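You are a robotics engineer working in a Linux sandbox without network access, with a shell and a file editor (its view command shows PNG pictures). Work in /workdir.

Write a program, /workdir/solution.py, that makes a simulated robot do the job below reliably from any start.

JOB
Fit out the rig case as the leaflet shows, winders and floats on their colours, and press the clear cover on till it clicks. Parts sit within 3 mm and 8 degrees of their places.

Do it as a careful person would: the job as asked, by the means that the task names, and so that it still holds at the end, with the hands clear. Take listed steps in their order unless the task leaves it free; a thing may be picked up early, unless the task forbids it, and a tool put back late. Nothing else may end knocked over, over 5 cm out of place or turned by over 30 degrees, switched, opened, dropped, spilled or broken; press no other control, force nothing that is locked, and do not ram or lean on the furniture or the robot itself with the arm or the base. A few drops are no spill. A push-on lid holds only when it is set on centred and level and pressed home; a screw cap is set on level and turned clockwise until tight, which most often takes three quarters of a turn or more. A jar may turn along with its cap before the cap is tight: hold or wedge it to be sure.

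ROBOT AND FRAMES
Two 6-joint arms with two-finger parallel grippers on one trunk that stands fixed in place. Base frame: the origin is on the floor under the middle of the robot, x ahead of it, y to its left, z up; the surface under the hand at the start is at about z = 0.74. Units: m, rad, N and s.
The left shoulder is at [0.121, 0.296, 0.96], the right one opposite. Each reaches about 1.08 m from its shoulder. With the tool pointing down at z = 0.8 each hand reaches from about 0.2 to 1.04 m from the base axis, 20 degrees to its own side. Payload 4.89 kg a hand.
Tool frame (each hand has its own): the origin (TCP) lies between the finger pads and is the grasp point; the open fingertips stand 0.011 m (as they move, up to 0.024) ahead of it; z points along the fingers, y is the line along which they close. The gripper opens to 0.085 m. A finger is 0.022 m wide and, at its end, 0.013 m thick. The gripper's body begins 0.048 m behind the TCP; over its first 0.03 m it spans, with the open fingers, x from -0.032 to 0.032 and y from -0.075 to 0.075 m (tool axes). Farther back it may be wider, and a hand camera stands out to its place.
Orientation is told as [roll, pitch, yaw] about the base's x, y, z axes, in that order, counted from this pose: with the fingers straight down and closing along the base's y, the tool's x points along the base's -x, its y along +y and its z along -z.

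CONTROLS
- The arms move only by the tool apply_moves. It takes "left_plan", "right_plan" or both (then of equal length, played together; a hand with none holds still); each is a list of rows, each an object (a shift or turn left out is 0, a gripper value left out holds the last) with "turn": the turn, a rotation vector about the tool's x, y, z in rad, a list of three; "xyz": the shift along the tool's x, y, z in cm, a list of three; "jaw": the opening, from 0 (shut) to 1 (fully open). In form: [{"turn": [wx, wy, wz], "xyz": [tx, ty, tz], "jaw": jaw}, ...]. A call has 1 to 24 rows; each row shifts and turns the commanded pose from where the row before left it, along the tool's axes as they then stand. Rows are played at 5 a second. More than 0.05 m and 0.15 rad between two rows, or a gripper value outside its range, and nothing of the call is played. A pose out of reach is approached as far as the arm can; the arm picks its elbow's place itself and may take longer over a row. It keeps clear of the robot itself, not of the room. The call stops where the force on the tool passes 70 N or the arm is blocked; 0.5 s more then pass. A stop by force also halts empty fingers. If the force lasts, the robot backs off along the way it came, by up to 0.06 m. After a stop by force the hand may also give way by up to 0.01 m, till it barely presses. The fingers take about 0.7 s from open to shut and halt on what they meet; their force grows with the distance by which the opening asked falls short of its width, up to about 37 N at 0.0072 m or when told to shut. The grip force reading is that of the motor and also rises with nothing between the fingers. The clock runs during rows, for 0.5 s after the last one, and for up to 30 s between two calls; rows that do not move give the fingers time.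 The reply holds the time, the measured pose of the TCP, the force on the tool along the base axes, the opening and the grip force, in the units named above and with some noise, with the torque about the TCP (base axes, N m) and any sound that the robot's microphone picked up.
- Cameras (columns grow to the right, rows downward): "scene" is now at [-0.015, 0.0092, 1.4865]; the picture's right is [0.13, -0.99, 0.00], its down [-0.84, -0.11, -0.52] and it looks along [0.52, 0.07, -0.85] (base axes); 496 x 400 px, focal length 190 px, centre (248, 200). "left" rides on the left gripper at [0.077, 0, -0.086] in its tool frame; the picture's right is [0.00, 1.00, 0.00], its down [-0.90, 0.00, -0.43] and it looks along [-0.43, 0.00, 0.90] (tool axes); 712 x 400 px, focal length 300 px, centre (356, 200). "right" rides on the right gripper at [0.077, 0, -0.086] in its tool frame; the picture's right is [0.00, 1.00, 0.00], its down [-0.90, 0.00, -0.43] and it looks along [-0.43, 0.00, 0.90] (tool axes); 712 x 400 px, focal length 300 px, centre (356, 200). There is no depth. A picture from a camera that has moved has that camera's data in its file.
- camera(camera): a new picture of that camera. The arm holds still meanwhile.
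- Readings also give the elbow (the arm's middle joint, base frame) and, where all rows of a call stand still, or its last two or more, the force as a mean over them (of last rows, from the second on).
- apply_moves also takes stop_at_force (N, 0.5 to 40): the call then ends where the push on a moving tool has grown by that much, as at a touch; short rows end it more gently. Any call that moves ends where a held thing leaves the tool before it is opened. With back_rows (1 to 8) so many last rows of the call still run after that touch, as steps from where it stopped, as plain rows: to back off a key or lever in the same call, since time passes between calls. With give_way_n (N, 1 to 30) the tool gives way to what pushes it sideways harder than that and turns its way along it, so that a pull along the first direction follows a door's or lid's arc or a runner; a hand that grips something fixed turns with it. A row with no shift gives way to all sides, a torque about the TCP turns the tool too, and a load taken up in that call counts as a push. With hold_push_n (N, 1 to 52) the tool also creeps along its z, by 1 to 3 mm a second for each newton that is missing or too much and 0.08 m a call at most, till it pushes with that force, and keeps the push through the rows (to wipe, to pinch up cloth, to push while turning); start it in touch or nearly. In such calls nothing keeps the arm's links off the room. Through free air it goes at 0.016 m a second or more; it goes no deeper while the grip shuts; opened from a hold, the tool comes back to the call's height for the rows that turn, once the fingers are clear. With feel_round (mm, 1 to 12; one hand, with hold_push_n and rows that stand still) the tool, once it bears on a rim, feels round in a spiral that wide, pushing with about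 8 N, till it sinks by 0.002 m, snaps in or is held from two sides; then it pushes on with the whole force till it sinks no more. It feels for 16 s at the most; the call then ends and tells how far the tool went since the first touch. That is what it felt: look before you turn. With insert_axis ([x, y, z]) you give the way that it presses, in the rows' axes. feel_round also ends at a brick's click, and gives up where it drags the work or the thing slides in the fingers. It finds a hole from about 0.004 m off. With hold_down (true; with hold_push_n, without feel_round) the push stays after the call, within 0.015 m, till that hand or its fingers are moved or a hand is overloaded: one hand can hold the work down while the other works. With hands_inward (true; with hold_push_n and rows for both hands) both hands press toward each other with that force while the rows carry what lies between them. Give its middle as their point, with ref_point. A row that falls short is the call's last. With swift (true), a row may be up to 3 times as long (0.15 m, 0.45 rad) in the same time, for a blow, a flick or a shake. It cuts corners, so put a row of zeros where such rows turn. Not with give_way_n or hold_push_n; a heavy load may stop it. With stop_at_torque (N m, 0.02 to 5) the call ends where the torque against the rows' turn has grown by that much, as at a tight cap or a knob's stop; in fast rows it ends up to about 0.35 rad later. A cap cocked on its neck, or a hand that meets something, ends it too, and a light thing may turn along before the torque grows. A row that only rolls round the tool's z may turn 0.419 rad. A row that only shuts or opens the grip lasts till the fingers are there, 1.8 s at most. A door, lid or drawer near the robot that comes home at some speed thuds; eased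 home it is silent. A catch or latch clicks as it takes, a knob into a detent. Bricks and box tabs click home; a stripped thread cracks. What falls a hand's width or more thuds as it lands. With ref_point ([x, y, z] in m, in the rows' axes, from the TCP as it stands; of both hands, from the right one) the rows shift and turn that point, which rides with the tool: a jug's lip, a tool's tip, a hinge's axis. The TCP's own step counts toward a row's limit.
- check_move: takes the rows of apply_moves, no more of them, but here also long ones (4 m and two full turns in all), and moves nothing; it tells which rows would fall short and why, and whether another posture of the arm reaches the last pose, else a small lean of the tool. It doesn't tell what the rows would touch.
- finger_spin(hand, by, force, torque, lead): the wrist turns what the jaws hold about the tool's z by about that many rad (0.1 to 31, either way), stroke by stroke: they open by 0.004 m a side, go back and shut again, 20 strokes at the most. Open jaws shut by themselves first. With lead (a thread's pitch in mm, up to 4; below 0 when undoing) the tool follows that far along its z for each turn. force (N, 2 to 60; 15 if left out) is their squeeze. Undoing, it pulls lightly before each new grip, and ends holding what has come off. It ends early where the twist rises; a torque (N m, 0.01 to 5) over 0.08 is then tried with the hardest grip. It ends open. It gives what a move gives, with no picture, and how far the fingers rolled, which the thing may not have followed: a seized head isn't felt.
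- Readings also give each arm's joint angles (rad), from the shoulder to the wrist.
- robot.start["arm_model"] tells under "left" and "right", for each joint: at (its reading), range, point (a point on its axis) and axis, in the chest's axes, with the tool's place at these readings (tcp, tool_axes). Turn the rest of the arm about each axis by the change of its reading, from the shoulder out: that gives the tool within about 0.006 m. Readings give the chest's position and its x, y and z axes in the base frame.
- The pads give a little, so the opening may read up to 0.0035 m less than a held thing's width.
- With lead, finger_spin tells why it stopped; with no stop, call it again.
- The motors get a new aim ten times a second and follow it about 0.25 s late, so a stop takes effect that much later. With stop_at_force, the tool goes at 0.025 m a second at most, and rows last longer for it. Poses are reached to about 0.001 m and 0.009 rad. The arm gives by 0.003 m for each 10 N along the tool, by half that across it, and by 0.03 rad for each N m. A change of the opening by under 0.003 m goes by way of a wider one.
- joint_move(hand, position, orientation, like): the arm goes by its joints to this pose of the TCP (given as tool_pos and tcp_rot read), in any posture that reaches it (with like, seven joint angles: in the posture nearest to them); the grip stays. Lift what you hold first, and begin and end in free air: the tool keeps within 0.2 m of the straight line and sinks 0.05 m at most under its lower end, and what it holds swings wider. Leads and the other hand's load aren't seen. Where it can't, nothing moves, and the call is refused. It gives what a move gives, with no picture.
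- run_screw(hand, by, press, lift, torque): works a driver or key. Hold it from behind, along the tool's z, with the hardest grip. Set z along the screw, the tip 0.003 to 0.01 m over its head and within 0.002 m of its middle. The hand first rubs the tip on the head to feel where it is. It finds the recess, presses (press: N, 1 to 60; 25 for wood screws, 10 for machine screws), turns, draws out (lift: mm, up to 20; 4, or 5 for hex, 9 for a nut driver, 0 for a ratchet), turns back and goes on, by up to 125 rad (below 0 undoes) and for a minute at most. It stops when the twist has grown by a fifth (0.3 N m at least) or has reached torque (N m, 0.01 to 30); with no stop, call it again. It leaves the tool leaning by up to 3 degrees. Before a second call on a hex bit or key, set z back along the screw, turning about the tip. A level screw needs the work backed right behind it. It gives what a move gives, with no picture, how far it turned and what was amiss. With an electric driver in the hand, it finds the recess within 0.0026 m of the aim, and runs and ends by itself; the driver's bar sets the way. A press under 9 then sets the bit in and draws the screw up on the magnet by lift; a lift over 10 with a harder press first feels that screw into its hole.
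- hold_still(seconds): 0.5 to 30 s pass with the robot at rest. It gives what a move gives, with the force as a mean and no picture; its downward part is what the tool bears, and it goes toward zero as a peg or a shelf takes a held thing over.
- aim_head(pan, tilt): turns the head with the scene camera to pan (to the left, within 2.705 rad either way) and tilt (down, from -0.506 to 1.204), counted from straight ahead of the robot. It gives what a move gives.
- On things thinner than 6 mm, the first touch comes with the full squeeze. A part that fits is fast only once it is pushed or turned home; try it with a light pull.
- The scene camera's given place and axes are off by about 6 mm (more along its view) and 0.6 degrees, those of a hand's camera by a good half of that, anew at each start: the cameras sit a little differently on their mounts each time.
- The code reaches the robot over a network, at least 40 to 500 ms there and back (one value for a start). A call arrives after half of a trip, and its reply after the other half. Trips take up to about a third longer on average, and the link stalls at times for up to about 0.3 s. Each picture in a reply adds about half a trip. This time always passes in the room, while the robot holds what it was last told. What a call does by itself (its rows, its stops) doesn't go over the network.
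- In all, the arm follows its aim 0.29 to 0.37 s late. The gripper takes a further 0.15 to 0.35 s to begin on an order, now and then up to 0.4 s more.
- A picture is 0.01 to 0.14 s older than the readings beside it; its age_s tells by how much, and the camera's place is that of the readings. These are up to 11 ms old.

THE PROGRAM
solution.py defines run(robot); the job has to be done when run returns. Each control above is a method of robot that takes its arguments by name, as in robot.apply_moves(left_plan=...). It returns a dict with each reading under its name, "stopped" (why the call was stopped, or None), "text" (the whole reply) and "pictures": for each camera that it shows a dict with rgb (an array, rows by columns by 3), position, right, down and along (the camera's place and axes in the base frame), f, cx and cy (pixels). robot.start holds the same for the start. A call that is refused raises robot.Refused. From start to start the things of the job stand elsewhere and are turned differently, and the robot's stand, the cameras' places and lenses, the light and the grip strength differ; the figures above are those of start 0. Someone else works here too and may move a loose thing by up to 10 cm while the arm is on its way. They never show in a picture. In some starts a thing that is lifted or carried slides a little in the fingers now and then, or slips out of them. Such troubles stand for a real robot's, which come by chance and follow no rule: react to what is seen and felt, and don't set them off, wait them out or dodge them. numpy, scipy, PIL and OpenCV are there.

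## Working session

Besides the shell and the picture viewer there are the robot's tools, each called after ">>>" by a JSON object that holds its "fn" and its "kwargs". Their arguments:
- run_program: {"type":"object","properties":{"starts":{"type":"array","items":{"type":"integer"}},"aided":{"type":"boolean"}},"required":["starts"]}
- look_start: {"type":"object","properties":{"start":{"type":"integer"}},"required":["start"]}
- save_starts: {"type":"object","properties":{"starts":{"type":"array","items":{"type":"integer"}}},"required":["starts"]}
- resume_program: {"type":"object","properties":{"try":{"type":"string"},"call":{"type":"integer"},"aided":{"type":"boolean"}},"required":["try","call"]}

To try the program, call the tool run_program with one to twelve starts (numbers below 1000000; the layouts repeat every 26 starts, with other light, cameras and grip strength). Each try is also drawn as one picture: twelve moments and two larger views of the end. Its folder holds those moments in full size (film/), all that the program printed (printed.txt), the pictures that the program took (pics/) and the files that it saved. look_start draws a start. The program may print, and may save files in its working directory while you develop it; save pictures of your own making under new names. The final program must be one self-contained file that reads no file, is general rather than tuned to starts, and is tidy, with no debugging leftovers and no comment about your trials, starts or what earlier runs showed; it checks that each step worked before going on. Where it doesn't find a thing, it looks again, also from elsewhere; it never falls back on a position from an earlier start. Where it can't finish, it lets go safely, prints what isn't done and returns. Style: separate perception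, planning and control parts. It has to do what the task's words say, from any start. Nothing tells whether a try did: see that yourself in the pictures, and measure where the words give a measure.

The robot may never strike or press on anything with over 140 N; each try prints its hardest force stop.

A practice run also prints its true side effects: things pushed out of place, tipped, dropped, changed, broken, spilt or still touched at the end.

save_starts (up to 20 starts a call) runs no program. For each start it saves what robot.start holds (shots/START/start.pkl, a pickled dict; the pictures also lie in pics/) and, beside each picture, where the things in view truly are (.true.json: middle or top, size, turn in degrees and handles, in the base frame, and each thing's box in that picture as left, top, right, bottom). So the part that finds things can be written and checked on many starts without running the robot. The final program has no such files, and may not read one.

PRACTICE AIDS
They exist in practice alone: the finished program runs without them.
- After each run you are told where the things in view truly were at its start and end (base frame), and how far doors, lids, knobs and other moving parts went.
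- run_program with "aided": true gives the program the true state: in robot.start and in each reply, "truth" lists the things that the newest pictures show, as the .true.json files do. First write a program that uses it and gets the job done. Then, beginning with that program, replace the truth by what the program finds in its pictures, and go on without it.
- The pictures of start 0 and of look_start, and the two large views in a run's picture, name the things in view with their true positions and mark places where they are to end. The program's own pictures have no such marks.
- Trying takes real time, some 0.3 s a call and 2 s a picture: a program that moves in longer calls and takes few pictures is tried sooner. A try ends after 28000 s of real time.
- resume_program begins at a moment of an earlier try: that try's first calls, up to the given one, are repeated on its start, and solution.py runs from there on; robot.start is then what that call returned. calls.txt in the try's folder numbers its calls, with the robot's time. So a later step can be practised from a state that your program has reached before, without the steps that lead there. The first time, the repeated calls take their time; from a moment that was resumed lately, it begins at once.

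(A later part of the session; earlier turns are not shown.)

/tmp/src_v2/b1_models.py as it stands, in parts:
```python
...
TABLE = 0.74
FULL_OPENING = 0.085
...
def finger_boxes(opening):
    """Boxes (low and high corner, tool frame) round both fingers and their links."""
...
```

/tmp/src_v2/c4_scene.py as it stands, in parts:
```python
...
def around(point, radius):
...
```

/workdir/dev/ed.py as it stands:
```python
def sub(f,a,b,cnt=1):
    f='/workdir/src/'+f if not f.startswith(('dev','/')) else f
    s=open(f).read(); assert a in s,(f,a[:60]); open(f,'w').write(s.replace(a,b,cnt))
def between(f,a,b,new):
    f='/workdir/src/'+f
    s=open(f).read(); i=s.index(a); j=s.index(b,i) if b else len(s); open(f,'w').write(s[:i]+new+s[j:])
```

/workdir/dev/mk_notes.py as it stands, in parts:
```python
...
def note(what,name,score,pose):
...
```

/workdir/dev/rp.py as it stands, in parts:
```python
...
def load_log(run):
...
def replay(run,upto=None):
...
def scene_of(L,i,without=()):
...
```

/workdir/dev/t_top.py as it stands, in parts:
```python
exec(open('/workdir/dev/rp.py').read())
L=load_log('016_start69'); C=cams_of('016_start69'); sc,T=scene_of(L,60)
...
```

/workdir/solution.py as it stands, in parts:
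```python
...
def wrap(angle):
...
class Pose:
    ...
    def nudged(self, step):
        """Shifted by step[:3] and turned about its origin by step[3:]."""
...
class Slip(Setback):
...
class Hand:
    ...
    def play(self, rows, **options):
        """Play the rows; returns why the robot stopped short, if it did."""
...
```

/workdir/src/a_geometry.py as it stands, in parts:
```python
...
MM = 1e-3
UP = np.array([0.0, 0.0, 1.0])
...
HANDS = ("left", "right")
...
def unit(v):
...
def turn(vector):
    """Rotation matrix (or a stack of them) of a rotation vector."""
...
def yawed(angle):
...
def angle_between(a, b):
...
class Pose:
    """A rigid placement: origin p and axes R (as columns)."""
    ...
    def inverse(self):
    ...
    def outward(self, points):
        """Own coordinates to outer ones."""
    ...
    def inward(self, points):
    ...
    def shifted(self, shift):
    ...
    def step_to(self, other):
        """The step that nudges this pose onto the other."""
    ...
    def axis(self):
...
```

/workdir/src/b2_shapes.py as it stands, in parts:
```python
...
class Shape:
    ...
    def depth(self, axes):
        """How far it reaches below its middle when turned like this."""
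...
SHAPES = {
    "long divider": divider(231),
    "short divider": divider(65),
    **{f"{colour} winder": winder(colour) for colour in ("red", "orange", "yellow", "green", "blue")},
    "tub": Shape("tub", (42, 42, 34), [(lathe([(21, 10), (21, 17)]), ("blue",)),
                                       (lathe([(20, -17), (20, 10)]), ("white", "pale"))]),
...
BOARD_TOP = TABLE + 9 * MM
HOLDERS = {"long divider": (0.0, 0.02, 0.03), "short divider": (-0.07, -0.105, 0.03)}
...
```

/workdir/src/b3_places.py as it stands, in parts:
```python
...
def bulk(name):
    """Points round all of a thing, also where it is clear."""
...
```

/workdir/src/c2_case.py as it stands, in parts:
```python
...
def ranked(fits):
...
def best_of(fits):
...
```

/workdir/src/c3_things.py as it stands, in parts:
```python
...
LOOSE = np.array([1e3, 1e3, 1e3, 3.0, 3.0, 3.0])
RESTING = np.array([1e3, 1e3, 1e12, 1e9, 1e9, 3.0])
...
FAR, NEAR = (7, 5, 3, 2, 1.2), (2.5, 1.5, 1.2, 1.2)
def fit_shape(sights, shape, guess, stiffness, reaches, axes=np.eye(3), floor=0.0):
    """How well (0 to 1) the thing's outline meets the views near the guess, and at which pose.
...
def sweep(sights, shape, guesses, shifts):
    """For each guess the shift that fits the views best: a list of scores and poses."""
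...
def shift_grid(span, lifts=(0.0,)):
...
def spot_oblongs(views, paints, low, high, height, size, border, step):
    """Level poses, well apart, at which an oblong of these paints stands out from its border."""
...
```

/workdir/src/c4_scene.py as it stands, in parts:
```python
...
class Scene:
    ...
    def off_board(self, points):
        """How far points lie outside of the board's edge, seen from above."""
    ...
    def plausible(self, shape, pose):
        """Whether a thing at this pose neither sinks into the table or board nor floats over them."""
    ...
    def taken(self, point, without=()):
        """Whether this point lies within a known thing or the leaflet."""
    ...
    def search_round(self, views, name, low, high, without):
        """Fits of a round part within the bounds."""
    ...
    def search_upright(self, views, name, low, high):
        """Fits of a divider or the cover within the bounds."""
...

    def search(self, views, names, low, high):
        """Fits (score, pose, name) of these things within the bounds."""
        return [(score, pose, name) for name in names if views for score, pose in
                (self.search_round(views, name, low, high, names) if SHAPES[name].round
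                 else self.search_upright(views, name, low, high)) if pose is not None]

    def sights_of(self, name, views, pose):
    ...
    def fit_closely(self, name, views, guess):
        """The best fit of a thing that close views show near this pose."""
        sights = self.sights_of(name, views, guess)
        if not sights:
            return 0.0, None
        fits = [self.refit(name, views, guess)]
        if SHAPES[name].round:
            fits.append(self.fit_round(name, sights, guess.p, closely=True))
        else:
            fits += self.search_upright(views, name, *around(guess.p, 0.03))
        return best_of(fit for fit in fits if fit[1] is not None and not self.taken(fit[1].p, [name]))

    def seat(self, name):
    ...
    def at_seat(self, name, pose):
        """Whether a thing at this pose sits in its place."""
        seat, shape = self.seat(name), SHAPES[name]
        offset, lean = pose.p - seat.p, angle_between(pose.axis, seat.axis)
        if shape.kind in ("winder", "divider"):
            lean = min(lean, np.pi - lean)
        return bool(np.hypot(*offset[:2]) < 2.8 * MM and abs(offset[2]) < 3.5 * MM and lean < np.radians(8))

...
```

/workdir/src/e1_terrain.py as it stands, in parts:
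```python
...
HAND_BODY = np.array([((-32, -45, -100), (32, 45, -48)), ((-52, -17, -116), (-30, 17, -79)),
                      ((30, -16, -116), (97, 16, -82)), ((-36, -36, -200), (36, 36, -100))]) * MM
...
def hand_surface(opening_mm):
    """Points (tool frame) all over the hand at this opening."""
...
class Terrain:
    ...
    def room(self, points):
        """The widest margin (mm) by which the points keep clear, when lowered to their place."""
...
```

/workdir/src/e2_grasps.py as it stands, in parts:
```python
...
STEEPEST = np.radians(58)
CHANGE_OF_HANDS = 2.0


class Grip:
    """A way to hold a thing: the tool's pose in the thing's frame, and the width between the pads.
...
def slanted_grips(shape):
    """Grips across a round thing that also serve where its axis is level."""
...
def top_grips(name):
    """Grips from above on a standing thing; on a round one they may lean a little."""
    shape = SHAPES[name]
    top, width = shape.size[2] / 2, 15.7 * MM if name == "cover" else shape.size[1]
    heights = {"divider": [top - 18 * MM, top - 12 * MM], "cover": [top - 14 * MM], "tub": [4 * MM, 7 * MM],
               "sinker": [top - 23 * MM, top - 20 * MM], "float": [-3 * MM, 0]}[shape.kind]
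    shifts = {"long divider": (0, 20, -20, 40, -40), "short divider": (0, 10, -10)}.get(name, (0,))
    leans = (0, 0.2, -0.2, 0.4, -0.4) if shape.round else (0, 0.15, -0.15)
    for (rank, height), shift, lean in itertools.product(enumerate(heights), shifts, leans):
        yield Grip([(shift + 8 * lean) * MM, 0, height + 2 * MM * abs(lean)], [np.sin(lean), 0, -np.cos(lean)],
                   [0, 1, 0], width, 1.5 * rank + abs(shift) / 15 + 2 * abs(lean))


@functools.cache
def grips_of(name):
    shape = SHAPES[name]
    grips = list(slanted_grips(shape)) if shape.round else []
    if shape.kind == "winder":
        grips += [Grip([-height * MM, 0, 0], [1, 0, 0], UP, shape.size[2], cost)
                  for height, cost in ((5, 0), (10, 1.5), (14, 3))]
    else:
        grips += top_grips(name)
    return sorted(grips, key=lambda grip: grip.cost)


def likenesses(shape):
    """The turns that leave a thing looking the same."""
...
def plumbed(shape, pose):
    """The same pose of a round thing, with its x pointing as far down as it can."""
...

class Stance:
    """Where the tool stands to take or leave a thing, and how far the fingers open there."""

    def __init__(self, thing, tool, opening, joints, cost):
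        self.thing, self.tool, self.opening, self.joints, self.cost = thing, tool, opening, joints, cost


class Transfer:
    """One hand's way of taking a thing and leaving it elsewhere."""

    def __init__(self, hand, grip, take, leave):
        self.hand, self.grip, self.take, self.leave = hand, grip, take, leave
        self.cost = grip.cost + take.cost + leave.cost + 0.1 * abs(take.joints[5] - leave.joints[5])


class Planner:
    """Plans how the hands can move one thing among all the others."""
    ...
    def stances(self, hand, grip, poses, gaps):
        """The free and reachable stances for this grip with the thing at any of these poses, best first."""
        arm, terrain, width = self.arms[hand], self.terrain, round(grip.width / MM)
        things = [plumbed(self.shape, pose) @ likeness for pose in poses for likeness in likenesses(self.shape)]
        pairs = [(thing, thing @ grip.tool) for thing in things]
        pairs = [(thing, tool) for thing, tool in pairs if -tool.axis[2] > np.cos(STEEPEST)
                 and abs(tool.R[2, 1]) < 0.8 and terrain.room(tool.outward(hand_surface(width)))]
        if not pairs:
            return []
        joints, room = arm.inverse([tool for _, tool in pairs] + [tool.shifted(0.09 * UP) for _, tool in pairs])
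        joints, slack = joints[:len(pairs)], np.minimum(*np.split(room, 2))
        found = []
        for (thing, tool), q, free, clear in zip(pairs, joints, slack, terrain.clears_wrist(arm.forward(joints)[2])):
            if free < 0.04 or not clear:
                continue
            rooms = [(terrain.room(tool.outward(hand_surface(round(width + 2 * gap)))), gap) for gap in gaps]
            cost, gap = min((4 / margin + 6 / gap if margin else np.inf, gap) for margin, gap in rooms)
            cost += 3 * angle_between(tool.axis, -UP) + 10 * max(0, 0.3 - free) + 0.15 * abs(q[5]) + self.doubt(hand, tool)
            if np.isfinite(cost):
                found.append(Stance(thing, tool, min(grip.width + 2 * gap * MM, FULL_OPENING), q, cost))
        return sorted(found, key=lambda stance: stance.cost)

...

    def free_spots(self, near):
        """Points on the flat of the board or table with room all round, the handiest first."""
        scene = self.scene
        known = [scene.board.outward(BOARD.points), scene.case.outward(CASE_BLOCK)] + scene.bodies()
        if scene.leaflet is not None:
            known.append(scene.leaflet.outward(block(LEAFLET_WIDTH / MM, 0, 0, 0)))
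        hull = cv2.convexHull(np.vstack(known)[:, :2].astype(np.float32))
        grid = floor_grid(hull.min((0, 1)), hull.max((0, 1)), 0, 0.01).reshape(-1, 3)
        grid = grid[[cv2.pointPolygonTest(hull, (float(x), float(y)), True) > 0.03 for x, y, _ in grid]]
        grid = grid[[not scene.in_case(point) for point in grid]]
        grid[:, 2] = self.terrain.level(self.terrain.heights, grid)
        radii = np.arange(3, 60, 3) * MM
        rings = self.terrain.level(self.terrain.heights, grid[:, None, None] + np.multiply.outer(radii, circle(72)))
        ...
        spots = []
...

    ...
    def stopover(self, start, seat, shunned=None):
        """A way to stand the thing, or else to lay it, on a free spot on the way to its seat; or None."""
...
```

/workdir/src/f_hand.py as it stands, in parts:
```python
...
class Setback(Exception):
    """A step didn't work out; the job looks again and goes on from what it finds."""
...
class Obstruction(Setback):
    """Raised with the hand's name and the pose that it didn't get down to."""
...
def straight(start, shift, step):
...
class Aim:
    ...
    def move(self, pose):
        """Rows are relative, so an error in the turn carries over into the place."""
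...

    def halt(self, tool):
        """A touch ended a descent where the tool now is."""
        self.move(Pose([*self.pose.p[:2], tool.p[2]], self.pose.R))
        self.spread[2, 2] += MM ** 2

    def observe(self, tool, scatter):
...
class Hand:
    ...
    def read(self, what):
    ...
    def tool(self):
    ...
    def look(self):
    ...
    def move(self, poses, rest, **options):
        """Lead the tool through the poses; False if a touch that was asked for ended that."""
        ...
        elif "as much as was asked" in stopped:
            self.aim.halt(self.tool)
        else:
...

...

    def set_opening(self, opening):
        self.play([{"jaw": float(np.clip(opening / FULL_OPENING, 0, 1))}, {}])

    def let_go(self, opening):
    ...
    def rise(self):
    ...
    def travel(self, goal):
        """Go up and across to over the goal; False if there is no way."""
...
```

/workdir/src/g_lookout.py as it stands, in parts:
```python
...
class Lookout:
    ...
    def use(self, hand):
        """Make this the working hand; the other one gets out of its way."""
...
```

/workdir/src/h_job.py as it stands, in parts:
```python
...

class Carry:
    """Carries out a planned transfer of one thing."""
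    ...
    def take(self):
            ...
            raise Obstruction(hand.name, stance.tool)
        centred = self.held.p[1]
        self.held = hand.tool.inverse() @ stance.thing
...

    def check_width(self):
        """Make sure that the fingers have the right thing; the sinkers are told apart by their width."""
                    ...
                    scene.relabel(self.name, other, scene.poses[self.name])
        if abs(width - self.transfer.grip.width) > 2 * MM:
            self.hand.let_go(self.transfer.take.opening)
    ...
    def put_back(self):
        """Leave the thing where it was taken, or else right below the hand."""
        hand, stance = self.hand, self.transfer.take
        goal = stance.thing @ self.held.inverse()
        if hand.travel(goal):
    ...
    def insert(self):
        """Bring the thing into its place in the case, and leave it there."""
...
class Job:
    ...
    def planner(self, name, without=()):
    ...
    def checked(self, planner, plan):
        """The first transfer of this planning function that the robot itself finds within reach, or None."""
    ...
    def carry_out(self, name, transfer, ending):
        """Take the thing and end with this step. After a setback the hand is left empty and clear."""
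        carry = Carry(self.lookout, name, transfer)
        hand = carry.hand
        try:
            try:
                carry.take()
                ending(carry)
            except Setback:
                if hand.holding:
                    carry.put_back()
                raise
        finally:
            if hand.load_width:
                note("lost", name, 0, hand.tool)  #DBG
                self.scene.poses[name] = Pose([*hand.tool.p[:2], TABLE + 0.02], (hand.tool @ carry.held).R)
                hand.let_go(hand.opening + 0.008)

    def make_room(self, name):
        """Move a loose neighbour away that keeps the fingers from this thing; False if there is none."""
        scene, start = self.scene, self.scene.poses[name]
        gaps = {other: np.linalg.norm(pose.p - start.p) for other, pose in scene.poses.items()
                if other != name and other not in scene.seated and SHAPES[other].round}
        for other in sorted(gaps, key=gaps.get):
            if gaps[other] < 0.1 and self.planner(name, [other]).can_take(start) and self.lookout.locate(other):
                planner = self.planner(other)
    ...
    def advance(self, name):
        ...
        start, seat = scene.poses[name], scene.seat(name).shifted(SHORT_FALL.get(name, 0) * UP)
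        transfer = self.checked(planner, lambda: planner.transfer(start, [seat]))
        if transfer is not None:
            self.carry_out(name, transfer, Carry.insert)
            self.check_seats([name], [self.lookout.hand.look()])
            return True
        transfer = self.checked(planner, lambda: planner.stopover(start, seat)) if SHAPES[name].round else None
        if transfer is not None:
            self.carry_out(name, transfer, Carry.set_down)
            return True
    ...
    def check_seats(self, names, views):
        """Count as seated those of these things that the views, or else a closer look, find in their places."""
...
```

```bash
cd /workdir; cat > /tmp/e.py <<'E'
exec(open('/workdir/dev/ed.py').read())
# ---- perception
sub('c4_scene.py','''    def search(self, views, names, low, high):
        """Fits (score, pose, name) of these things within the bounds."""
        return [(score, pose, name) for name in names if views for score, pose in
                (self.search_round(views, name, low, high, names) if SHAPES[name].round
                 else self.search_upright(views, name, low, high)) if pose is not None]
''','''    def search_fallen(self, views, name, low, high):
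        """Fits of a divider that lies or leans within the bounds."""
        shape, fits = SHAPES[name], []
        angles = np.arange(-2, 3) * 0.011 / shape.reach
        for rough in spot_oblongs(views, ("white",), low, high, TABLE + 0.02, (shape.size[0], 0.03), 0.012, 0.003):
            sights = self.sights(views, rough.p, [name])
            if not sights or self.taken(rough.p, [name]):
                continue

            def fitted(attitudes, heights, lifts, stiffness, count):
                guesses = [Pose([*rough.p[:2], height + shape.depth(axes)], axes) for axes in attitudes for height in heights]
                starts = [fit for fit in ranked(sweep(sights, shape, guesses, shift_grid(0.02, lifts)))
                          if self.plausible(shape, fit[1])]
                return best_of(fit_shape(sights, shape, pose, stiffness, FAR) for _, pose in starts[:count])

            rolled = lambda yaw, pitch, roll: yawed(rough.yaw + yaw) @ turn([0, pitch, 0]) @ turn([roll, 0, 0])
            flat = fitted([rolled(yaw, 0, np.pi / 2) for yaw in angles], (TABLE, BOARD_TOP), (0.0,), RESTING, 3)
            leaning = itertools.starmap(rolled, itertools.product(angles[1:-1], angles, np.arange(12) * np.pi / 12))
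            score, pose = fitted(leaning, (TABLE,), np.arange(0, 0.04, 0.003), LOOSE, 5)
            fits += [flat, (score - 0.06, pose)]
        return fits

    def search(self, views, names, low, high):
        """Fits (score, pose, name) of these things within the bounds."""
        def fits_of(name):
            if SHAPES[name].round:
                return self.search_round(views, name, low, high, names)
            fits = self.search_upright(views, name, low, high)
            return fits if name == "cover" else fits + self.search_fallen(views, name, low, high)

        return [(score, pose, name) for name in names if views for score, pose in fits_of(name) if pose is not None]
''')
sub('c4_scene.py','''        else:
            fits += self.search_upright(views, name, *around(guess.p, 0.03))
''','''        elif name == "cover" or fits[0][0] < 0.75 or abs(guess.axis[2]) < 0.99:
            fits += [fit[:2] for fit in self.search(views, [name], *around(guess.p, 0.03))]
''')
# ---- planning
sub('e2_grasps.py','''    shifts = {"long divider": (0, 20, -20, 40, -40), "short divider": (0, 10, -10)}.get(name, (0,))
    leans = (0, 0.2, -0.2, 0.4, -0.4) if shape.round else (0, 0.15, -0.15)
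''','''    shifts = {"long divider": (0, 20, -20, 40, -40, 70, -70), "short divider": (0, 10, -10, 18, -18)}.get(name, (0,))
    leans = (0, 0.15, -0.15) if name == "cover" else (0, 0.2, -0.2, 0.4, -0.4)
''')
sub('e2_grasps.py','''@functools.cache
def grips_of''','''def edge_grips(shape):
    """Grips on the edges of a divider that lies flat."""
    length, thickness, height = shape.size
    for past, cost in ((3 * MM, 0.0), (-MM, 1.0), (-1.8 * MM, 3.0)):
        if length < FULL_OPENING:
            yield Grip([0, thickness / 2 + past, 0], [0, 1, 0], [1, 0, 0], length, cost)
        for shift in np.arange(-100, 101, 12.5) * MM:
            if abs(shift) < length / 2 - 6 * MM:
                yield Grip([shift, thickness / 2 + past, 0], [0, 1, 0], UP, height, cost + 20 * abs(shift))


@functools.cache
def grips_of''')
sub('e2_grasps.py','''    grips = list(slanted_grips(shape)) if shape.round else []
''','''    grips = [] if name == "cover" else list(slanted_grips(shape) if shape.round else edge_grips(shape))
''')
sub('e2_grasps.py','''    if shape.kind == "winder":
        turns += [axes''','''    if shape.kind in ("winder", "divider"):
        turns += [axes''')
sub('e2_grasps.py','''class Stance:''','''def hands_clear(tool, width, other, other_width):
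    """Whether two hands at these poses, opened round things of these widths, stay clear of each other."""
    points = other.inward(tool.outward(hand_surface(round(width / MM) + 18)))[:, None]
    boxes = np.vstack([finger_boxes(other_width + 18 * MM), HAND_BODY])
    return not ((points > boxes[:, 0] - 3 * MM) & (points < boxes[:, 1] + 3 * MM)).all(2).any()


def meeting_axes(giving, taking, side):
    """How to turn a thing so that two tools' axes, given in its frame, lean alike, the second from this side."""
    down, across = unit(giving + taking), unit(giving - taking)
    return np.column_stack([-UP, [0, side, 0], [side, 0, 0]]) @ np.array([down, across, np.cross(down, across)])


class Stance:''')
sub('e2_grasps.py','''    """One hand's way of taking a thing and leaving it elsewhere."""

    def __init__(self, hand, grip, take, leave):
        self.hand, self.grip, self.take, self.leave = hand, grip, take, leave
''','''    """One hand's way of taking a thing and leaving it elsewhere, or else back at home.

    Where it is left to the other hand, that hand's transfer follows."""

    def __init__(self, hand, grip, take, leave, home=None, follows=None):
        self.hand, self.grip, self.take, self.leave = hand, grip, take, leave
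        self.home, self.follows = home or take, follows
''')
sub('e2_grasps.py','''        """The free and reachable stances for this grip with the thing at any of these poses, best first."""
        arm, terrain, width = self.arms[hand], self.terrain, round(grip.width / MM)
        things = [plumbed(self.shape, pose) @ likeness for pose in poses for likeness in likenesses(self.shape)]
''','''        """The free and reachable stances for this grip with the thing like any of these poses, best first."""
        things = [plumbed(self.shape, pose) @ likeness for pose in poses for likeness in likenesses(self.shape)]
        return self.stances_at(hand, grip, things, gaps)

    def stances_at(self, hand, grip, things, gaps):
        arm, terrain, width = self.arms[hand], self.terrain, round(grip.width / MM)
''')
sub('e2_grasps.py','''    def free_spots''','''    def handover(self, start, seat):
        """A way for one hand to take a divider and pass it to the other, which brings it to the seat; or None."""
        def options(pose, gaps):
            return [(grip.cost + stance.cost, hand, grip, stance) for hand in self.arms for grip in grips_of(self.name)
                    for stance in self.stances(hand, grip, [pose], gaps)[:1]]

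        pairs = itertools.product(options(start, self.TAKE_GAPS), options(seat, self.LEAVE_GAPS))
        for (_, giver, first, take), (_, taker, second, leave) in sorted(pairs, key=lambda pair: pair[0][0] + pair[1][0]):
            for likeness in likenesses(self.shape) if giver != taker else []:
                taking = likeness @ second.tool
                if not (0.7 < angle_between(first.tool.axis, taking.axis) < 1.7
                        and hands_clear(first.tool, first.width, taking, second.width)):
                    continue
                axes = meeting_axes(first.tool.axis, taking.axis, np.sign(self.arms[taker].foot[1]))
                meetings = [Pose(place, axes) for place in MEETING_PLACES
                            if self.terrain.room(Pose(place, axes).outward(self.shape.points))]
                for give in self.stances_at(giver, first, meetings, (6,)):
                    for receive in self.stances_at(taker, second, [give.thing @ likeness], (9,)):
                        homes = self.stances(taker, second, [self.scene.board @ Pose(HOLDERS[self.name])], self.LEAVE_GAPS)
                        return Transfer(giver, first, take, give,
                                        follows=Transfer(taker, second, receive, leave, (homes + [leave])[0]))
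        return None

    def free_spots''')
sub('e2_grasps.py','''CHANGE_OF_HANDS = 2.0
''','''CHANGE_OF_HANDS = 2.0
MEETING_PLACES = [(x, y, TABLE + 0.16) for x in (0.42, 0.5) for y in (0.0, -0.12, 0.12)]
''')
# ---- control
sub('f_hand.py','''    def halt(self, tool):
        """A touch ended a descent where the tool now is."""
        self.move(Pose([*self.pose.p[:2], tool.p[2]], self.pose.R))
        self.spread[2, 2] += MM ** 2
''','''    def halt(self, tool, way):
        """A touch ended a straight move along this way where the tool now is."""
        self.move(self.pose.shifted(way * np.dot(tool.p - self.pose.p, way)))
        self.spread[:3, :3] += np.outer(way, way) * MM ** 2
''')
sub('f_hand.py','self.aim.halt(self.tool)','self.aim.halt(self.tool, unit(poses[-1].p - start.p))')
sub('f_hand.py','''    def set_opening''','''    def back_off(self, opening):
        """Open the fingers and draw them back the way they point."""
        self.load, self.load_width = np.zeros((0, 3)), 0.0
        self.set_opening(opening)
        self.move(straight(self.aim.pose, -0.07 * self.tool.axis, 0.012), 0)

    def set_opening''')
between('h_job.py','''        centred = self.held.p[1]''','''    def check_width''','''        self.held = held_in(hand.tool, stance.thing, self.transfer.grip)
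        hand.set_opening(0)
        print("   width", hand.opening, self.transfer.grip.width, hand.read("gripper_force"))  #DBG
        self.check_width()
        note("gripped", name, 0, hand.tool @ self.held)  #DBG
        hand.load, hand.load_width = self.held.outward(bulk(name)), self.transfer.grip.width
        hand.rise()

    def pass_on(self):
        """Hand the thing over to the other hand, and have that bring it into its place."""
        giver, give, transfer = self.hand, self.transfer.leave, self.transfer.follows
        taker, take = self.lookout.hands[transfer.hand], transfer.take
        taker.set_opening(take.opening)
        if not giver.travel(give.thing @ self.held.inverse()):
            raise Obstruction(giver.name, give.tool)
        pose = giver.tool @ self.held @ give.thing.inverse() @ take.thing
        goal = pose @ transfer.grip.tool
        if not taker.travel(goal.shifted(-0.05 * goal.axis)):
            raise Obstruction(taker.name, take.tool)
        note("meeting", self.name, 0, pose); taker.look()  #DBG
        try:
            taker.shift(taker.tool.step_to(goal.shifted(-0.03 * goal.axis)))
            if not taker.move(straight(taker.aim.pose, goal.p - taker.tool.p, 4 * MM), 1, stop_at_force=4):
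                raise Obstruction(taker.name, take.tool)
            held = held_in(taker.tool, pose, transfer.grip)
            taker.set_opening(0)
            print("   handover", taker.opening, taker.read("force"), giver.read("force"))  #DBG
            if abs(taker.opening - transfer.grip.width) > 2 * MM:
                raise Setback("the other hand didn't get hold of it")
        except Setback:
            taker.back_off(take.opening)
            raise
        self.transfer, self.hand, self.held = transfer, taker, held
        taker.load, taker.load_width = held.outward(bulk(self.name)), transfer.grip.width
        giver.back_off(give.opening)
        self.lookout.use(taker)
        self.insert()

''')
sub('h_job.py','''class Carry:''','''def held_in(tool, thing, grip):
    """The thing's pose in the tool's frame once the fingers have shut on it, which centres it between them."""
    held = tool.inverse() @ thing
    held.p[1] = grip.tool.inverse().p[1]
    return held


class Carry:''')
sub('h_job.py','''        hand, stance = self.hand, self.transfer.take
        goal = stance.thing''','''        hand, stance = self.lookout.use(self.hand), self.transfer.home
        goal = stance.thing''')
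between('h_job.py','''        hand = carry.hand
''','''    def make_room''','''        try:
            try:
                carry.take()
                ending(carry)
            except Setback:
                if carry.hand.holding:
                    carry.put_back()
                raise
        finally:
            hand = carry.hand
            if hand.load_width:
                note("lost", name, 0, hand.tool)  #DBG
                pose = hand.tool @ carry.held
                self.scene.poses[name] = Pose([*pose.p[:2], TABLE + 0.02], pose.R)
                hand.let_go(hand.opening + 0.008)

''')
sub('h_job.py','if gaps[other] < 0.1 and','if gaps[other] < 0.08 + SHAPES[name].reach and')
between('h_job.py','''        transfer = self.checked(planner, lambda: planner.transfer(start, [seat]))''','''        transfer = self.checked(planner, lambda: planner.stopover(start, seat))''','''        transfer = self.checked(planner, lambda: planner.transfer(start, [seat]))
        if transfer is None and name in HOLDERS:
            transfer = self.checked(planner, lambda: planner.handover(start, seat))
        if transfer is not None:
            self.carry_out(name, transfer, Carry.pass_on if transfer.follows else Carry.insert)
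            self.check_seats([name], [self.lookout.hand.look()])
            return True
''')
E
python3 /tmp/e.py; cat > /tmp/t.py <<'E'
exec(open('/workdir/dev/rp.py').read())
L=load_log('017_start56'); sc=scene_of(L,60) if 0 else None
job,L=replay('017_start56',75); sc=job.scene; print(list(sc.poses))
arms={h:job.hands[h].arm for h in HANDS}
for name in HOLDERS:
  for dx,dy,roll in ((0,0.03,90),(0.02,-0.02,60),(0,0,30),(0.1,-0.25,90)):
    h=sc.board@Pose(HOLDERS[name]); axes=h.R@turn([np.radians(roll),0,0]); p=h.p+h.R@[dx,dy,0]; p[2]=(BOARD_TOP if sc.off_board(p)<0 else TABLE)+SHAPES[name].depth(axes)
    t0=time.time(); pl=Planner(arms,sc,name); t=pl.transfer(Pose(p,axes),[sc.seat(name)]); t1=time.time()
    if t: print(name,roll,'direct',t.hand,t.cost,t1-t0); continue
    t=pl.handover(Pose(p,axes),sc.seat(name))
    print(name,roll,t and (t.hand,t.grip.width,t.grip.tool.p*1000,t.leave.tool.p,t.leave.tool.axis,t.follows.take.tool.axis,t.follows.grip.tool.p*1000,np.linalg.det(t.leave.tool.R)),t1-t0,time.time()-t1)
E
python3 /tmp/t.py 2>&1 | tail -22
```

```text
  [67] survey short divider 0.00 at [414.6 165.7 769.2] tilt 0.0 yaw -90.1 | err [-0.4  0.7 -0.8] true tilt 0 yaw -90.0
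  [67] survey blue winder 0.00 at [570.4 -70.9 774.6] tilt 90.2 yaw -44.8 | err [-0.6  0.1 -0.4] true tilt 0 yaw 49.0
  [67] survey green winder 0.00 at [706.8 -79.  747.8] tilt 0.3 yaw 4.5 | err [-1.2  0.  -0.2] true tilt 90 yaw 77.0
  [67] survey orange winder 0.00 at [729.   16.8 766. ] tilt 90.0 yaw -106.9 | err [-0.  -0.2  0. ] true tilt 0 yaw 45.0
  [67] survey yellow winder 0.00 at [449.1 261.9 774.3] tilt 89.9 yaw -118.0 | err [ 0.1  0.9 -0.7] true tilt 0 yaw 155.0
  [67] survey red winder 0.00 at [748.  -74.4 765. ] tilt 89.6 yaw -112.1 | err [-1.  -0.4 -1. ] true tilt 0 yaw 166.0
  [67] survey tub 0.00 at [477.1 -66.8 766. ] tilt 0.0 yaw -1.3 | err [-0.9  0.2  0. ] true tilt 0 yaw 78.0
  [67] survey white float 0.00 at [694.  118.2 767. ] tilt 0.0 yaw 4.0 | err [0.  0.2 0. ] true tilt 0 yaw 30.0
  [67] survey orange float 0.00 at [384.9 197.9 776. ] tilt 0.0 yaw -7.7 | err [-0.1  0.9  0. ] true tilt 0 yaw 80.0
  [67] survey medium sinker 0.00 at [623.3 244.  769. ] tilt 0.0 yaw 2.2 | err [ 0.3  0.  -0. ] true tilt 0 yaw 38.0
  [67] survey small sinker 0.00 at [587.7 283.3 747. ] tilt 90.0 yaw 86.2 | err [-0.3  0.3 -0. ] true tilt 90 yaw -178.0
  [67] survey large sinker 0.00 at [418.8  93.6 771. ] tilt 0.0 yaw 6.3 | err [-0.2  0.6 -0. ] true tilt 0 yaw -119.0
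  [73] examine long divider 0.80 at [540.   95.2 769.5] tilt 0.0 yaw -90.1 | err [-0.   0.2 -0.5] true tilt 0 yaw -90.0
['cover', 'short divider', 'blue winder', 'green winder', 'orange winder', 'yellow winder', 'red winder', 'tub', 'white float', 'orange float', 'medium sinker', 'small sinker', 'large sinker', 'long divider']
long divider 90 ('right', np.float64(0.042), array([ 25.  , -21.17,   0.  ]), array([ 0.53, -0.13,  0.91]), array([ 0.  ,  0.71, -0.71]), array([ 0.  , -0.71, -0.71]), array([-20.  ,   0.  ,  27.31]), np.float64(0.9999999999999997)) 0.10042858123779297 0.6737258434295654
long divider 60 None 0.07152724266052246 0.6110846996307373
long divider 30 direct left 5.059754295885272 0.08578252792358398
long divider 90 ('right', np.float64(0.042), array([ 50.  , -21.17,   0.  ]), array([ 0.55, -0.13,  0.91]), array([ 0.  ,  0.71, -0.71]), array([ 0.  , -0.71, -0.71]), array([ 0.  ,  0.  , 27.31]), np.float64(0.9999999999999997)) 0.32122087478637695 0.9077751636505127
short divider 90 ('left', np.float64(0.065), array([  0.  , -16.46,   0.  ]), array([0.42, 0.13, 0.91]), array([ 0.  , -0.71, -0.71]), array([ 0.  ,  0.71, -0.71]), array([ 0.  ,  0.  , 27.31]), np.float64(0.9999999999999997)) 0.06352543830871582 0.366992712020874
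short divider 60 None 0.04153132438659668 0.34002184867858887
short divider 30 direct left 6.979432000587295 0.2370762825012207
short divider 90 None 0.08504843711853027 0.3855412006378174
```

```bash
cd /workdir; cat > /tmp/e.py <<'E'
exec(open('/workdir/dev/ed.py').read())
between('e2_grasps.py','def edge_grips','@functools.cache\ndef grips_of','''def edge_grips(shape):
    """Grips on the edges of a divider that lies flat or slopes by a few degrees."""
    length, thickness, height = shape.size
    shifts = [shift * MM for shift in (0, 12, -12, 25, -25, 50, -50, 75, -75, 100, -100) if abs(shift * MM) < length / 2]
    for slope, (past, extra) in itertools.product(np.radians([0, 12, -12, 24, -24, 36, -36]),
                                                  ((3 * MM, 0.0), (-MM, 1.0), (-1.8 * MM, 3.0))):
        sine, cosine = np.sin(slope), np.cos(slope)
        along, cost = np.array([0, cosine, sine]), extra + 6 * abs(slope)
        tips = (past + (height * abs(sine) + thickness * cosine) / 2) * along
        if length < FULL_OPENING:
            yield Grip(tips, along, [1, 0, 0], length, cost)
        for shift in shifts:
            yield Grip(tips + [shift, 0, 0], along, [0, -sine, cosine], height * cosine + thickness * abs(sine),
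                       cost + 20 * abs(shift))


''')
sub('h_job.py','''        if abs(width - self.transfer.grip.width) > 2 * MM:''','''        if abs(width - self.transfer.grip.width) > (4 if self.transfer.follows else 2) * MM:''')
E
python3 /tmp/e.py; python3 /tmp/t.py 2>&1 | tail -8 | sed 's/array//g; s/np.float64//g'
cat > dev/faults.py <<'E'


import os, re
_start = int(re.findall(r"start(\d+)", os.getcwd())[-1])
_rng = np.random.default_rng(_start)
_plan = FAULTS.get(_start % 26, FAULTS.get("all", {}))
_todo = {k: list(v) for k, v in _plan.items()}
_insert, _fit_part = Carry.insert, Job.fit_part
def _drop(self):
    kind = (_todo.get(self.name) or [None]).pop(0)
    if kind is None: return _insert(self)
    hand, scene = self.hand, self.scene
    seat = self.transfer.leave.tool; take = self.transfer.home.tool
    if kind == "lift": goal = take.shifted([*_rng.uniform(-0.006, 0.006, 2), 0])
    elif kind == "way": goal = Pose(take.p + _rng.uniform(0.15, 0.6) * (seat.p - take.p), (take if _rng.random() < 0.5 else seat).R)
    elif kind == "case": goal = Pose(seat.p + _rng.uniform(0.0, 0.06) * unit(take.p - seat.p), seat.R)
    elif kind == "over": goal = seat
    hand.travel(goal.nudged(np.r_[0, 0, 0, _rng.uniform(-0.04, 0.04, 3)]))
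    print(f"  [{_T['n']}] DROP", kind, self.name)
    hand.set_opening(min(hand.opening + 0.012, 0.085)); hand.play([{"jaw": 0}, {}])
    raise Slip()
Carry.insert = _drop
def _only(self, name):
    if ONLY is None or name in ONLY: _fit_part(self, name)
Job.fit_part = _only
E
cat > build.sh <<'E'
#!/bin/bash
cd /workdir
if [ "$1" = final ]; then cat src/*.py | grep -v '#DBG' > solution.py
elif [ "$1" = faults ]; then (cat src/*.py dev/wrap.py; echo "$2"; cat dev/faults.py) > solution.py
else cat src/*.py dev/wrap.py > solution.py; fi
python3 -c "compile(open('solution.py').read(),'s','exec')"; wc -l solution.py
E
./build.sh faults 'ONLY=["long divider","short divider"]; FAULTS={"all":{"long divider":["lift","way","way","case"],"short divider":["lift","way","lift","case"]}}'
```

```text
long divider 90 ('right', (0.042), ([ 25.  , -21.17,   0.  ]), ([ 0.53, -0.13,  0.91]), ([ 0.  ,  0.71, -0.71]), ([ 0.  , -0.71, -0.71]), ([-20.  ,   0.  ,  27.31]), (0.9999999999999997)) 0.26360487937927246 0.8553516864776611
long divider 60 None 0.18223929405212402 0.7082934379577637
long divider 30 direct left 5.059754295885272 0.08688545227050781
long divider 90 ('right', (0.042), ([ 50.  , -21.17,   0.  ]), ([ 0.55, -0.13,  0.91]), ([ 0.  ,  0.71, -0.71]), ([ 0.  , -0.71, -0.71]), ([ 0.  ,  0.  , 27.31]), (0.9999999999999997)) 0.38460540771484375 0.9761154651641846
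short divider 90 ('left', (0.065), ([  0.  , -16.46,   0.  ]), ([0.42, 0.13, 0.91]), ([ 0.  , -0.71, -0.71]), ([ 0.  ,  0.71, -0.71]), ([ 0.  ,  0.  , 27.31]), (0.9999999999999997)) 0.16353821754455566 0.4869396686553955
short divider 60 None 0.10878276824951172 0.43351078033447266
short divider 30 direct left 6.979432000587295 0.24802589416503906
short divider 90 None 0.17803359031677246 0.49953150749206543
2281 solution.py
```

>>> {"fn": "run_program", "kwargs": {"starts": [52,92,29,33], "aided": true}}

```text
start 52: the program ran to its end; ended at 649 s after 344 calls; force stops 0; side effects: case green on the floor; picture: runs/020_start52/film.png
truly, at the start (base frame, m): rig case middle [0.328, -0.082, 0.752], turned -92.0 degrees; long divider middle [0.44, 0.245, 0.77], turned -90.0 degrees; short divider middle [0.315, 0.315, 0.77], turned -90.0 degrees; red rig winder middle [0.474, 0.18, 0.775], turned -166.0 degrees; orange rig winder middle [0.318, 0.199, 0.775], turned -172.0 degrees; yellow rig winder middle [0.624, 0.138, 0.766], turned 136.0 degrees; green rig winder middle [0.253, 0.295, 0.766], turned -179.0 degrees; blue rig winder middle [0.527, 0.404, 0.775], turned 24.0 degrees; spare hook tub middle [0.504, 0.077, 0.766], turned 20.0 degrees; large sinker middle [0.377, 0.344, 0.771], turned 43.0 degrees; orange float middle [0.376, 0.231, 0.776], turned 179.0 degrees; white float middle [0.465, 0.44, 0.767], turned 144.0 degrees; clear cover middle [0.52, -0.098, 0.782], turned -97.0 degrees; case leaflet middle [0.778, 0.092, 0.873], turned -93.0 degrees; case parts board middle [0.42, 0.245, 0.753], turned -90.0 degrees; red beaded hook middle [0.509, -0.412, 0.756], turned -76.0 degrees
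truly, at the end (base frame, m): rig case middle [0.329, -0.082, 0.752], turned -92.0 degrees; long divider middle [0.329, -0.083, 0.766], turned 88.0 degrees; short divider middle [0.281, 0.328, 0.749], turned -77.0 degrees; red rig winder middle [0.487, 0.185, 0.775], turned -166.0 degrees; orange rig winder middle [0.33, 0.201, 0.775], turned -171.0 degrees; yellow rig winder middle [0.624, 0.138, 0.766], turned 136.0 degrees; blue rig winder middle [0.535, 0.41, 0.775], turned 25.0 degrees; spare hook tub middle [0.519, 0.075, 0.764], turned 19.0 degrees; small sinker middle [0.262, 0.078, 0.758], turned -156.0 degrees; medium sinker middle [0.248, 0.216, 0.76], turned 73.0 degrees; large sinker middle [0.386, 0.348, 0.771], turned 44.0 degrees; orange float middle [0.437, 0.192, 0.762], turned 106.0 degrees; white float middle [0.465, 0.44, 0.767], turned 144.0 degrees; clear cover middle [0.584, -0.123, 0.782], turned -100.0 degrees
long divider: it slipped out of the fingers
long divider: it slipped out of the fingers
long divider: the grip had the wrong width
long divider: it slipped out of the fingers
long divider: it slipped out of the fingers
short divider: it slipped out of the fingers
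short divider: the fingers can't get at it
short divider: the fingers can't get at it
short divider: the fingers can't get at it
Not in place: short divider, red winder, orange winder, yellow winder, green winder, blue winder, tub, small sinker, medium sinker, large sinker, orange float, white float, cover

start 92: the program ran to its end; ended at 852 s after 485 calls; force stops 2, the hardest at 70 N; side effects: none; picture: runs/020_start92/film.png
truly, at the start (base frame, m): rig case middle [0.295, -0.296, 0.752], turned -79.0 degrees; long divider middle [0.39, 0.045, 0.77], turned -90.0 degrees; short divider middle [0.265, 0.115, 0.77], turned -90.0 degrees; red rig winder middle [0.204, 0.13, 0.766], turned 145.0 degrees; orange rig winder middle [0.562, 0.06, 0.766], turned 37.0 degrees; yellow rig winder middle [0.305, 0.194, 0.775], turned 172.0 degrees; green rig winder middle [0.502, -0.014, 0.775], turned 12.0 degrees; blue rig winder middle [0.563, 0.139, 0.766], turned 82.0 degrees; spare hook tub middle [0.249, 0.039, 0.766], turned 114.0 degrees; small sinker middle [0.506, 0.238, 0.758], turned 112.0 degrees; medium sinker middle [0.314, -0.15, 0.751], turned 174.0 degrees; large sinker middle [0.577, -0.008, 0.762], turned -58.0 degrees; orange float middle [0.565, -0.072, 0.767], turned -77.0 degrees; white float middle [0.181, 0.0, 0.767], turned -24.0 degrees; clear cover middle [0.49, -0.328, 0.782], turned -93.0 degrees; case leaflet middle [0.715, -0.089, 0.873], turned -88.0 degrees
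truly, at the end (base frame, m): rig case middle [0.295, -0.295, 0.752], turned -79.0 degrees; long divider middle [0.295, -0.295, 0.766], turned 101.0 degrees; short divider middle [0.292, 0.1, 0.751], turned -64.0 degrees; red rig winder middle [0.204, 0.13, 0.766], turned 145.0 degrees; orange rig winder middle [0.562, 0.06, 0.766], turned 37.0 degrees; yellow rig winder middle [0.305, 0.194, 0.775], turned 172.0 degrees; green rig winder middle [0.502, -0.014, 0.775], turned 11.0 degrees; blue rig winder middle [0.563, 0.139, 0.766], turned 82.0 degrees; spare hook tub middle [0.249, 0.039, 0.766], turned 114.0 degrees; small sinker middle [0.506, 0.238, 0.758], turned 112.0 degrees; medium sinker middle [0.315, -0.15, 0.751], turned 173.0 degrees; large sinker middle [0.577, -0.008, 0.762], turned -58.0 degrees; orange float middle [0.565, -0.072, 0.767], turned -77.0 degrees; white float middle [0.181, 0.0, 0.767], turned -24.0 degrees; clear cover middle [0.49, -0.328, 0.782], turned -93.0 degrees
long divider: it slipped out of the fingers
long divider: it slipped out of the fingers
long divider: it slipped out of the fingers
long divider: it slipped out of the fingers
long divider: the grip had the wrong width
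long divider: the grip had the wrong width
long divider: the grip had the wrong width
long divider: the grip had the wrong width
long divider: the grip had the wrong width
short divider: it slipped out of the fingers
short divider: the fingers can't get at it
long divider: the grip had the wrong width
long divider: the grip had the wrong width
short divider: the fingers can't get at it
long divider: it isn't in its place
short divider: the fingers can't get at it
Not in place: short divider, red winder, orange winder, yellow winder, green winder, blue winder, tub, small sinker, medium sinker, large sinker, orange float, white float, cover

start 29: the program ran to its end; ended at 1084 s after 556 calls; force stops 0; side effects: none; picture: runs/020_start29/film.png
truly, at the start (base frame, m): rig case middle [0.394, -0.155, 0.752], turned -85.0 degrees; long divider middle [0.49, 0.195, 0.77], turned -90.0 degrees; short divider middle [0.365, 0.265, 0.77], turned -90.0 degrees; red rig winder middle [0.649, 0.297, 0.766], turned -7.0 degrees; orange rig winder middle [0.318, 0.23, 0.766], turned 169.0 degrees; yellow rig winder middle [0.681, 0.172, 0.766], turned 68.0 degrees; green rig winder middle [0.696, 0.037, 0.766], turned 99.0 degrees; blue rig winder middle [0.708, 0.299, 0.766], turned 131.0 degrees; spare hook tub middle [0.474, 0.035, 0.766], turned -58.0 degrees; large sinker middle [0.46, 0.177, 0.771], turned -156.0 degrees; orange float middle [0.555, 0.105, 0.776], turned 146.0 degrees; white float middle [0.693, 0.227, 0.767], turned -112.0 degrees; clear cover middle [0.627, -0.133, 0.782], turned -87.0 degrees; case parts board middle [0.47, 0.195, 0.753], turned -90.0 degrees; case leaflet middle [0.848, 0.035, 0.873], turned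 -88.0 degrees; red beaded hook middle [0.559, -0.462, 0.756], turned -76.0 degrees
truly, at the end (base frame, m): rig case middle [0.395, -0.158, 0.752], turned -85.0 degrees; long divider middle [0.395, -0.158, 0.766], turned -85.0 degrees; short divider middle [0.349, 0.057, 0.747], turned 14.0 degrees; red rig winder middle [0.649, 0.297, 0.766], turned -7.0 degrees; orange rig winder middle [0.318, 0.23, 0.766], turned 169.0 degrees; yellow rig winder middle [0.681, 0.172, 0.766], turned 68.0 degrees; green rig winder middle [0.696, 0.037, 0.766], turned 99.0 degrees; blue rig winder middle [0.708, 0.299, 0.766], turned 131.0 degrees; spare hook tub middle [0.504, -0.104, 0.757], turned -31.0 degrees; small sinker middle [0.421, 0.181, 0.767], turned -29.0 degrees; medium sinker middle [0.398, 0.094, 0.769], turned -17.0 degrees; large sinker middle [0.494, 0.182, 0.771], turned -152.0 degrees; orange float middle [0.505, -0.046, 0.767], turned 133.0 degrees; white float middle [0.693, 0.227, 0.767], turned -112.0 degrees; clear cover middle [0.627, -0.133, 0.782], turned -87.0 degrees
long divider: it slipped out of the fingers
long divider: it slipped out of the fingers
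long divider: the grip had the wrong width
long divider: the grip had the wrong width
long divider: the grip had the wrong width
long divider: it slipped out of the fingers
long divider: it slipped out of the fingers
short divider: it slipped out of the fingers
short divider: it slipped out of the fingers
short divider: the fingers can't get at it
long divider: it doesn't go into its place
short divider: the fingers can't get at it
short divider: the fingers can't get at it
Not in place: short divider, red winder, orange winder, yellow winder, green winder, blue winder, tub, small sinker, medium sinker, large sinker, orange float, white float, cover

start 33: the program ran to its end; ended at 932 s after 475 calls; force stops 0; side effects: none; picture: runs/020_start33/film.png
truly, at the start (base frame, m): rig case middle [0.345, -0.235, 0.752], turned -85.0 degrees; long divider middle [0.44, 0.095, 0.77], turned -90.0 degrees; short divider middle [0.315, 0.165, 0.77], turned -90.0 degrees; red rig winder middle [0.498, -0.051, 0.775], turned -85.0 degrees; orange rig winder middle [0.481, 0.149, 0.775], turned -176.0 degrees; yellow rig winder middle [0.654, 0.222, 0.766], turned -64.0 degrees; green rig winder middle [0.533, 0.236, 0.775], turned -63.0 degrees; blue rig winder middle [0.375, 0.129, 0.775], turned -5.0 degrees; spare hook tub middle [0.27, 0.009, 0.763], turned -132.0 degrees; small sinker middle [0.61, 0.031, 0.758], turned 107.0 degrees; medium sinker middle [0.37, -0.071, 0.769], turned -82.0 degrees; large sinker middle [0.615, -0.029, 0.762], turned -11.0 degrees; orange float middle [0.251, 0.113, 0.767], turned 140.0 degrees; white float middle [0.473, 0.248, 0.776], turned -28.0 degrees; clear cover middle [0.58, -0.267, 0.782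], turned -107.0 degrees; case leaflet middle [0.808, -0.141, 0.873], turned -91.0 degrees
truly, at the end (base frame, m): rig case middle [0.345, -0.234, 0.752], turned -84.0 degrees; long divider middle [0.345, -0.234, 0.766], turned -85.0 degrees; short divider middle [0.231, 0.231, 0.742], turned -117.0 degrees; red rig winder middle [0.496, -0.053, 0.775], turned -86.0 degrees; orange rig winder middle [0.479, 0.148, 0.775], turned -177.0 degrees; yellow rig winder middle [0.654, 0.222, 0.766], turned -64.0 degrees; green rig winder middle [0.533, 0.234, 0.775], turned -64.0 degrees; blue rig winder middle [0.374, 0.128, 0.775], turned -9.0 degrees; spare hook tub middle [0.473, -0.146, 0.757], turned -156.0 degrees; small sinker middle [0.61, 0.031, 0.758], turned 107.0 degrees; medium sinker middle [0.366, -0.072, 0.769], turned -83.0 degrees; large sinker middle [0.615, -0.029, 0.762], turned -11.0 degrees; orange float middle [0.251, 0.113, 0.767], turned 140.0 degrees; white float middle [0.472, 0.246, 0.776], turned -29.0 degrees; clear cover middle [0.58, -0.267, 0.782], turned -107.0 degrees
long divider: it slipped out of the fingers
long divider: it slipped out of the fingers
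long divider: it slipped out of the fingers
long divider: the grip had the wrong width
long divider: it slipped out of the fingers
short divider: it slipped out of the fingers
short divider: it slipped out of the fingers
short divider: the grip had the wrong width
short divider: the grip had the wrong width
short divider: it slipped out of the fingers
short divider: the fingers can't get at it
short divider: the fingers can't get at it
short divider: the fingers can't get at it
Not in place: short divider, red winder, orange winder, yellow winder, green winder, blue winder, tub, small sinker, medium sinker, large sinker, orange float, white float, cover
```

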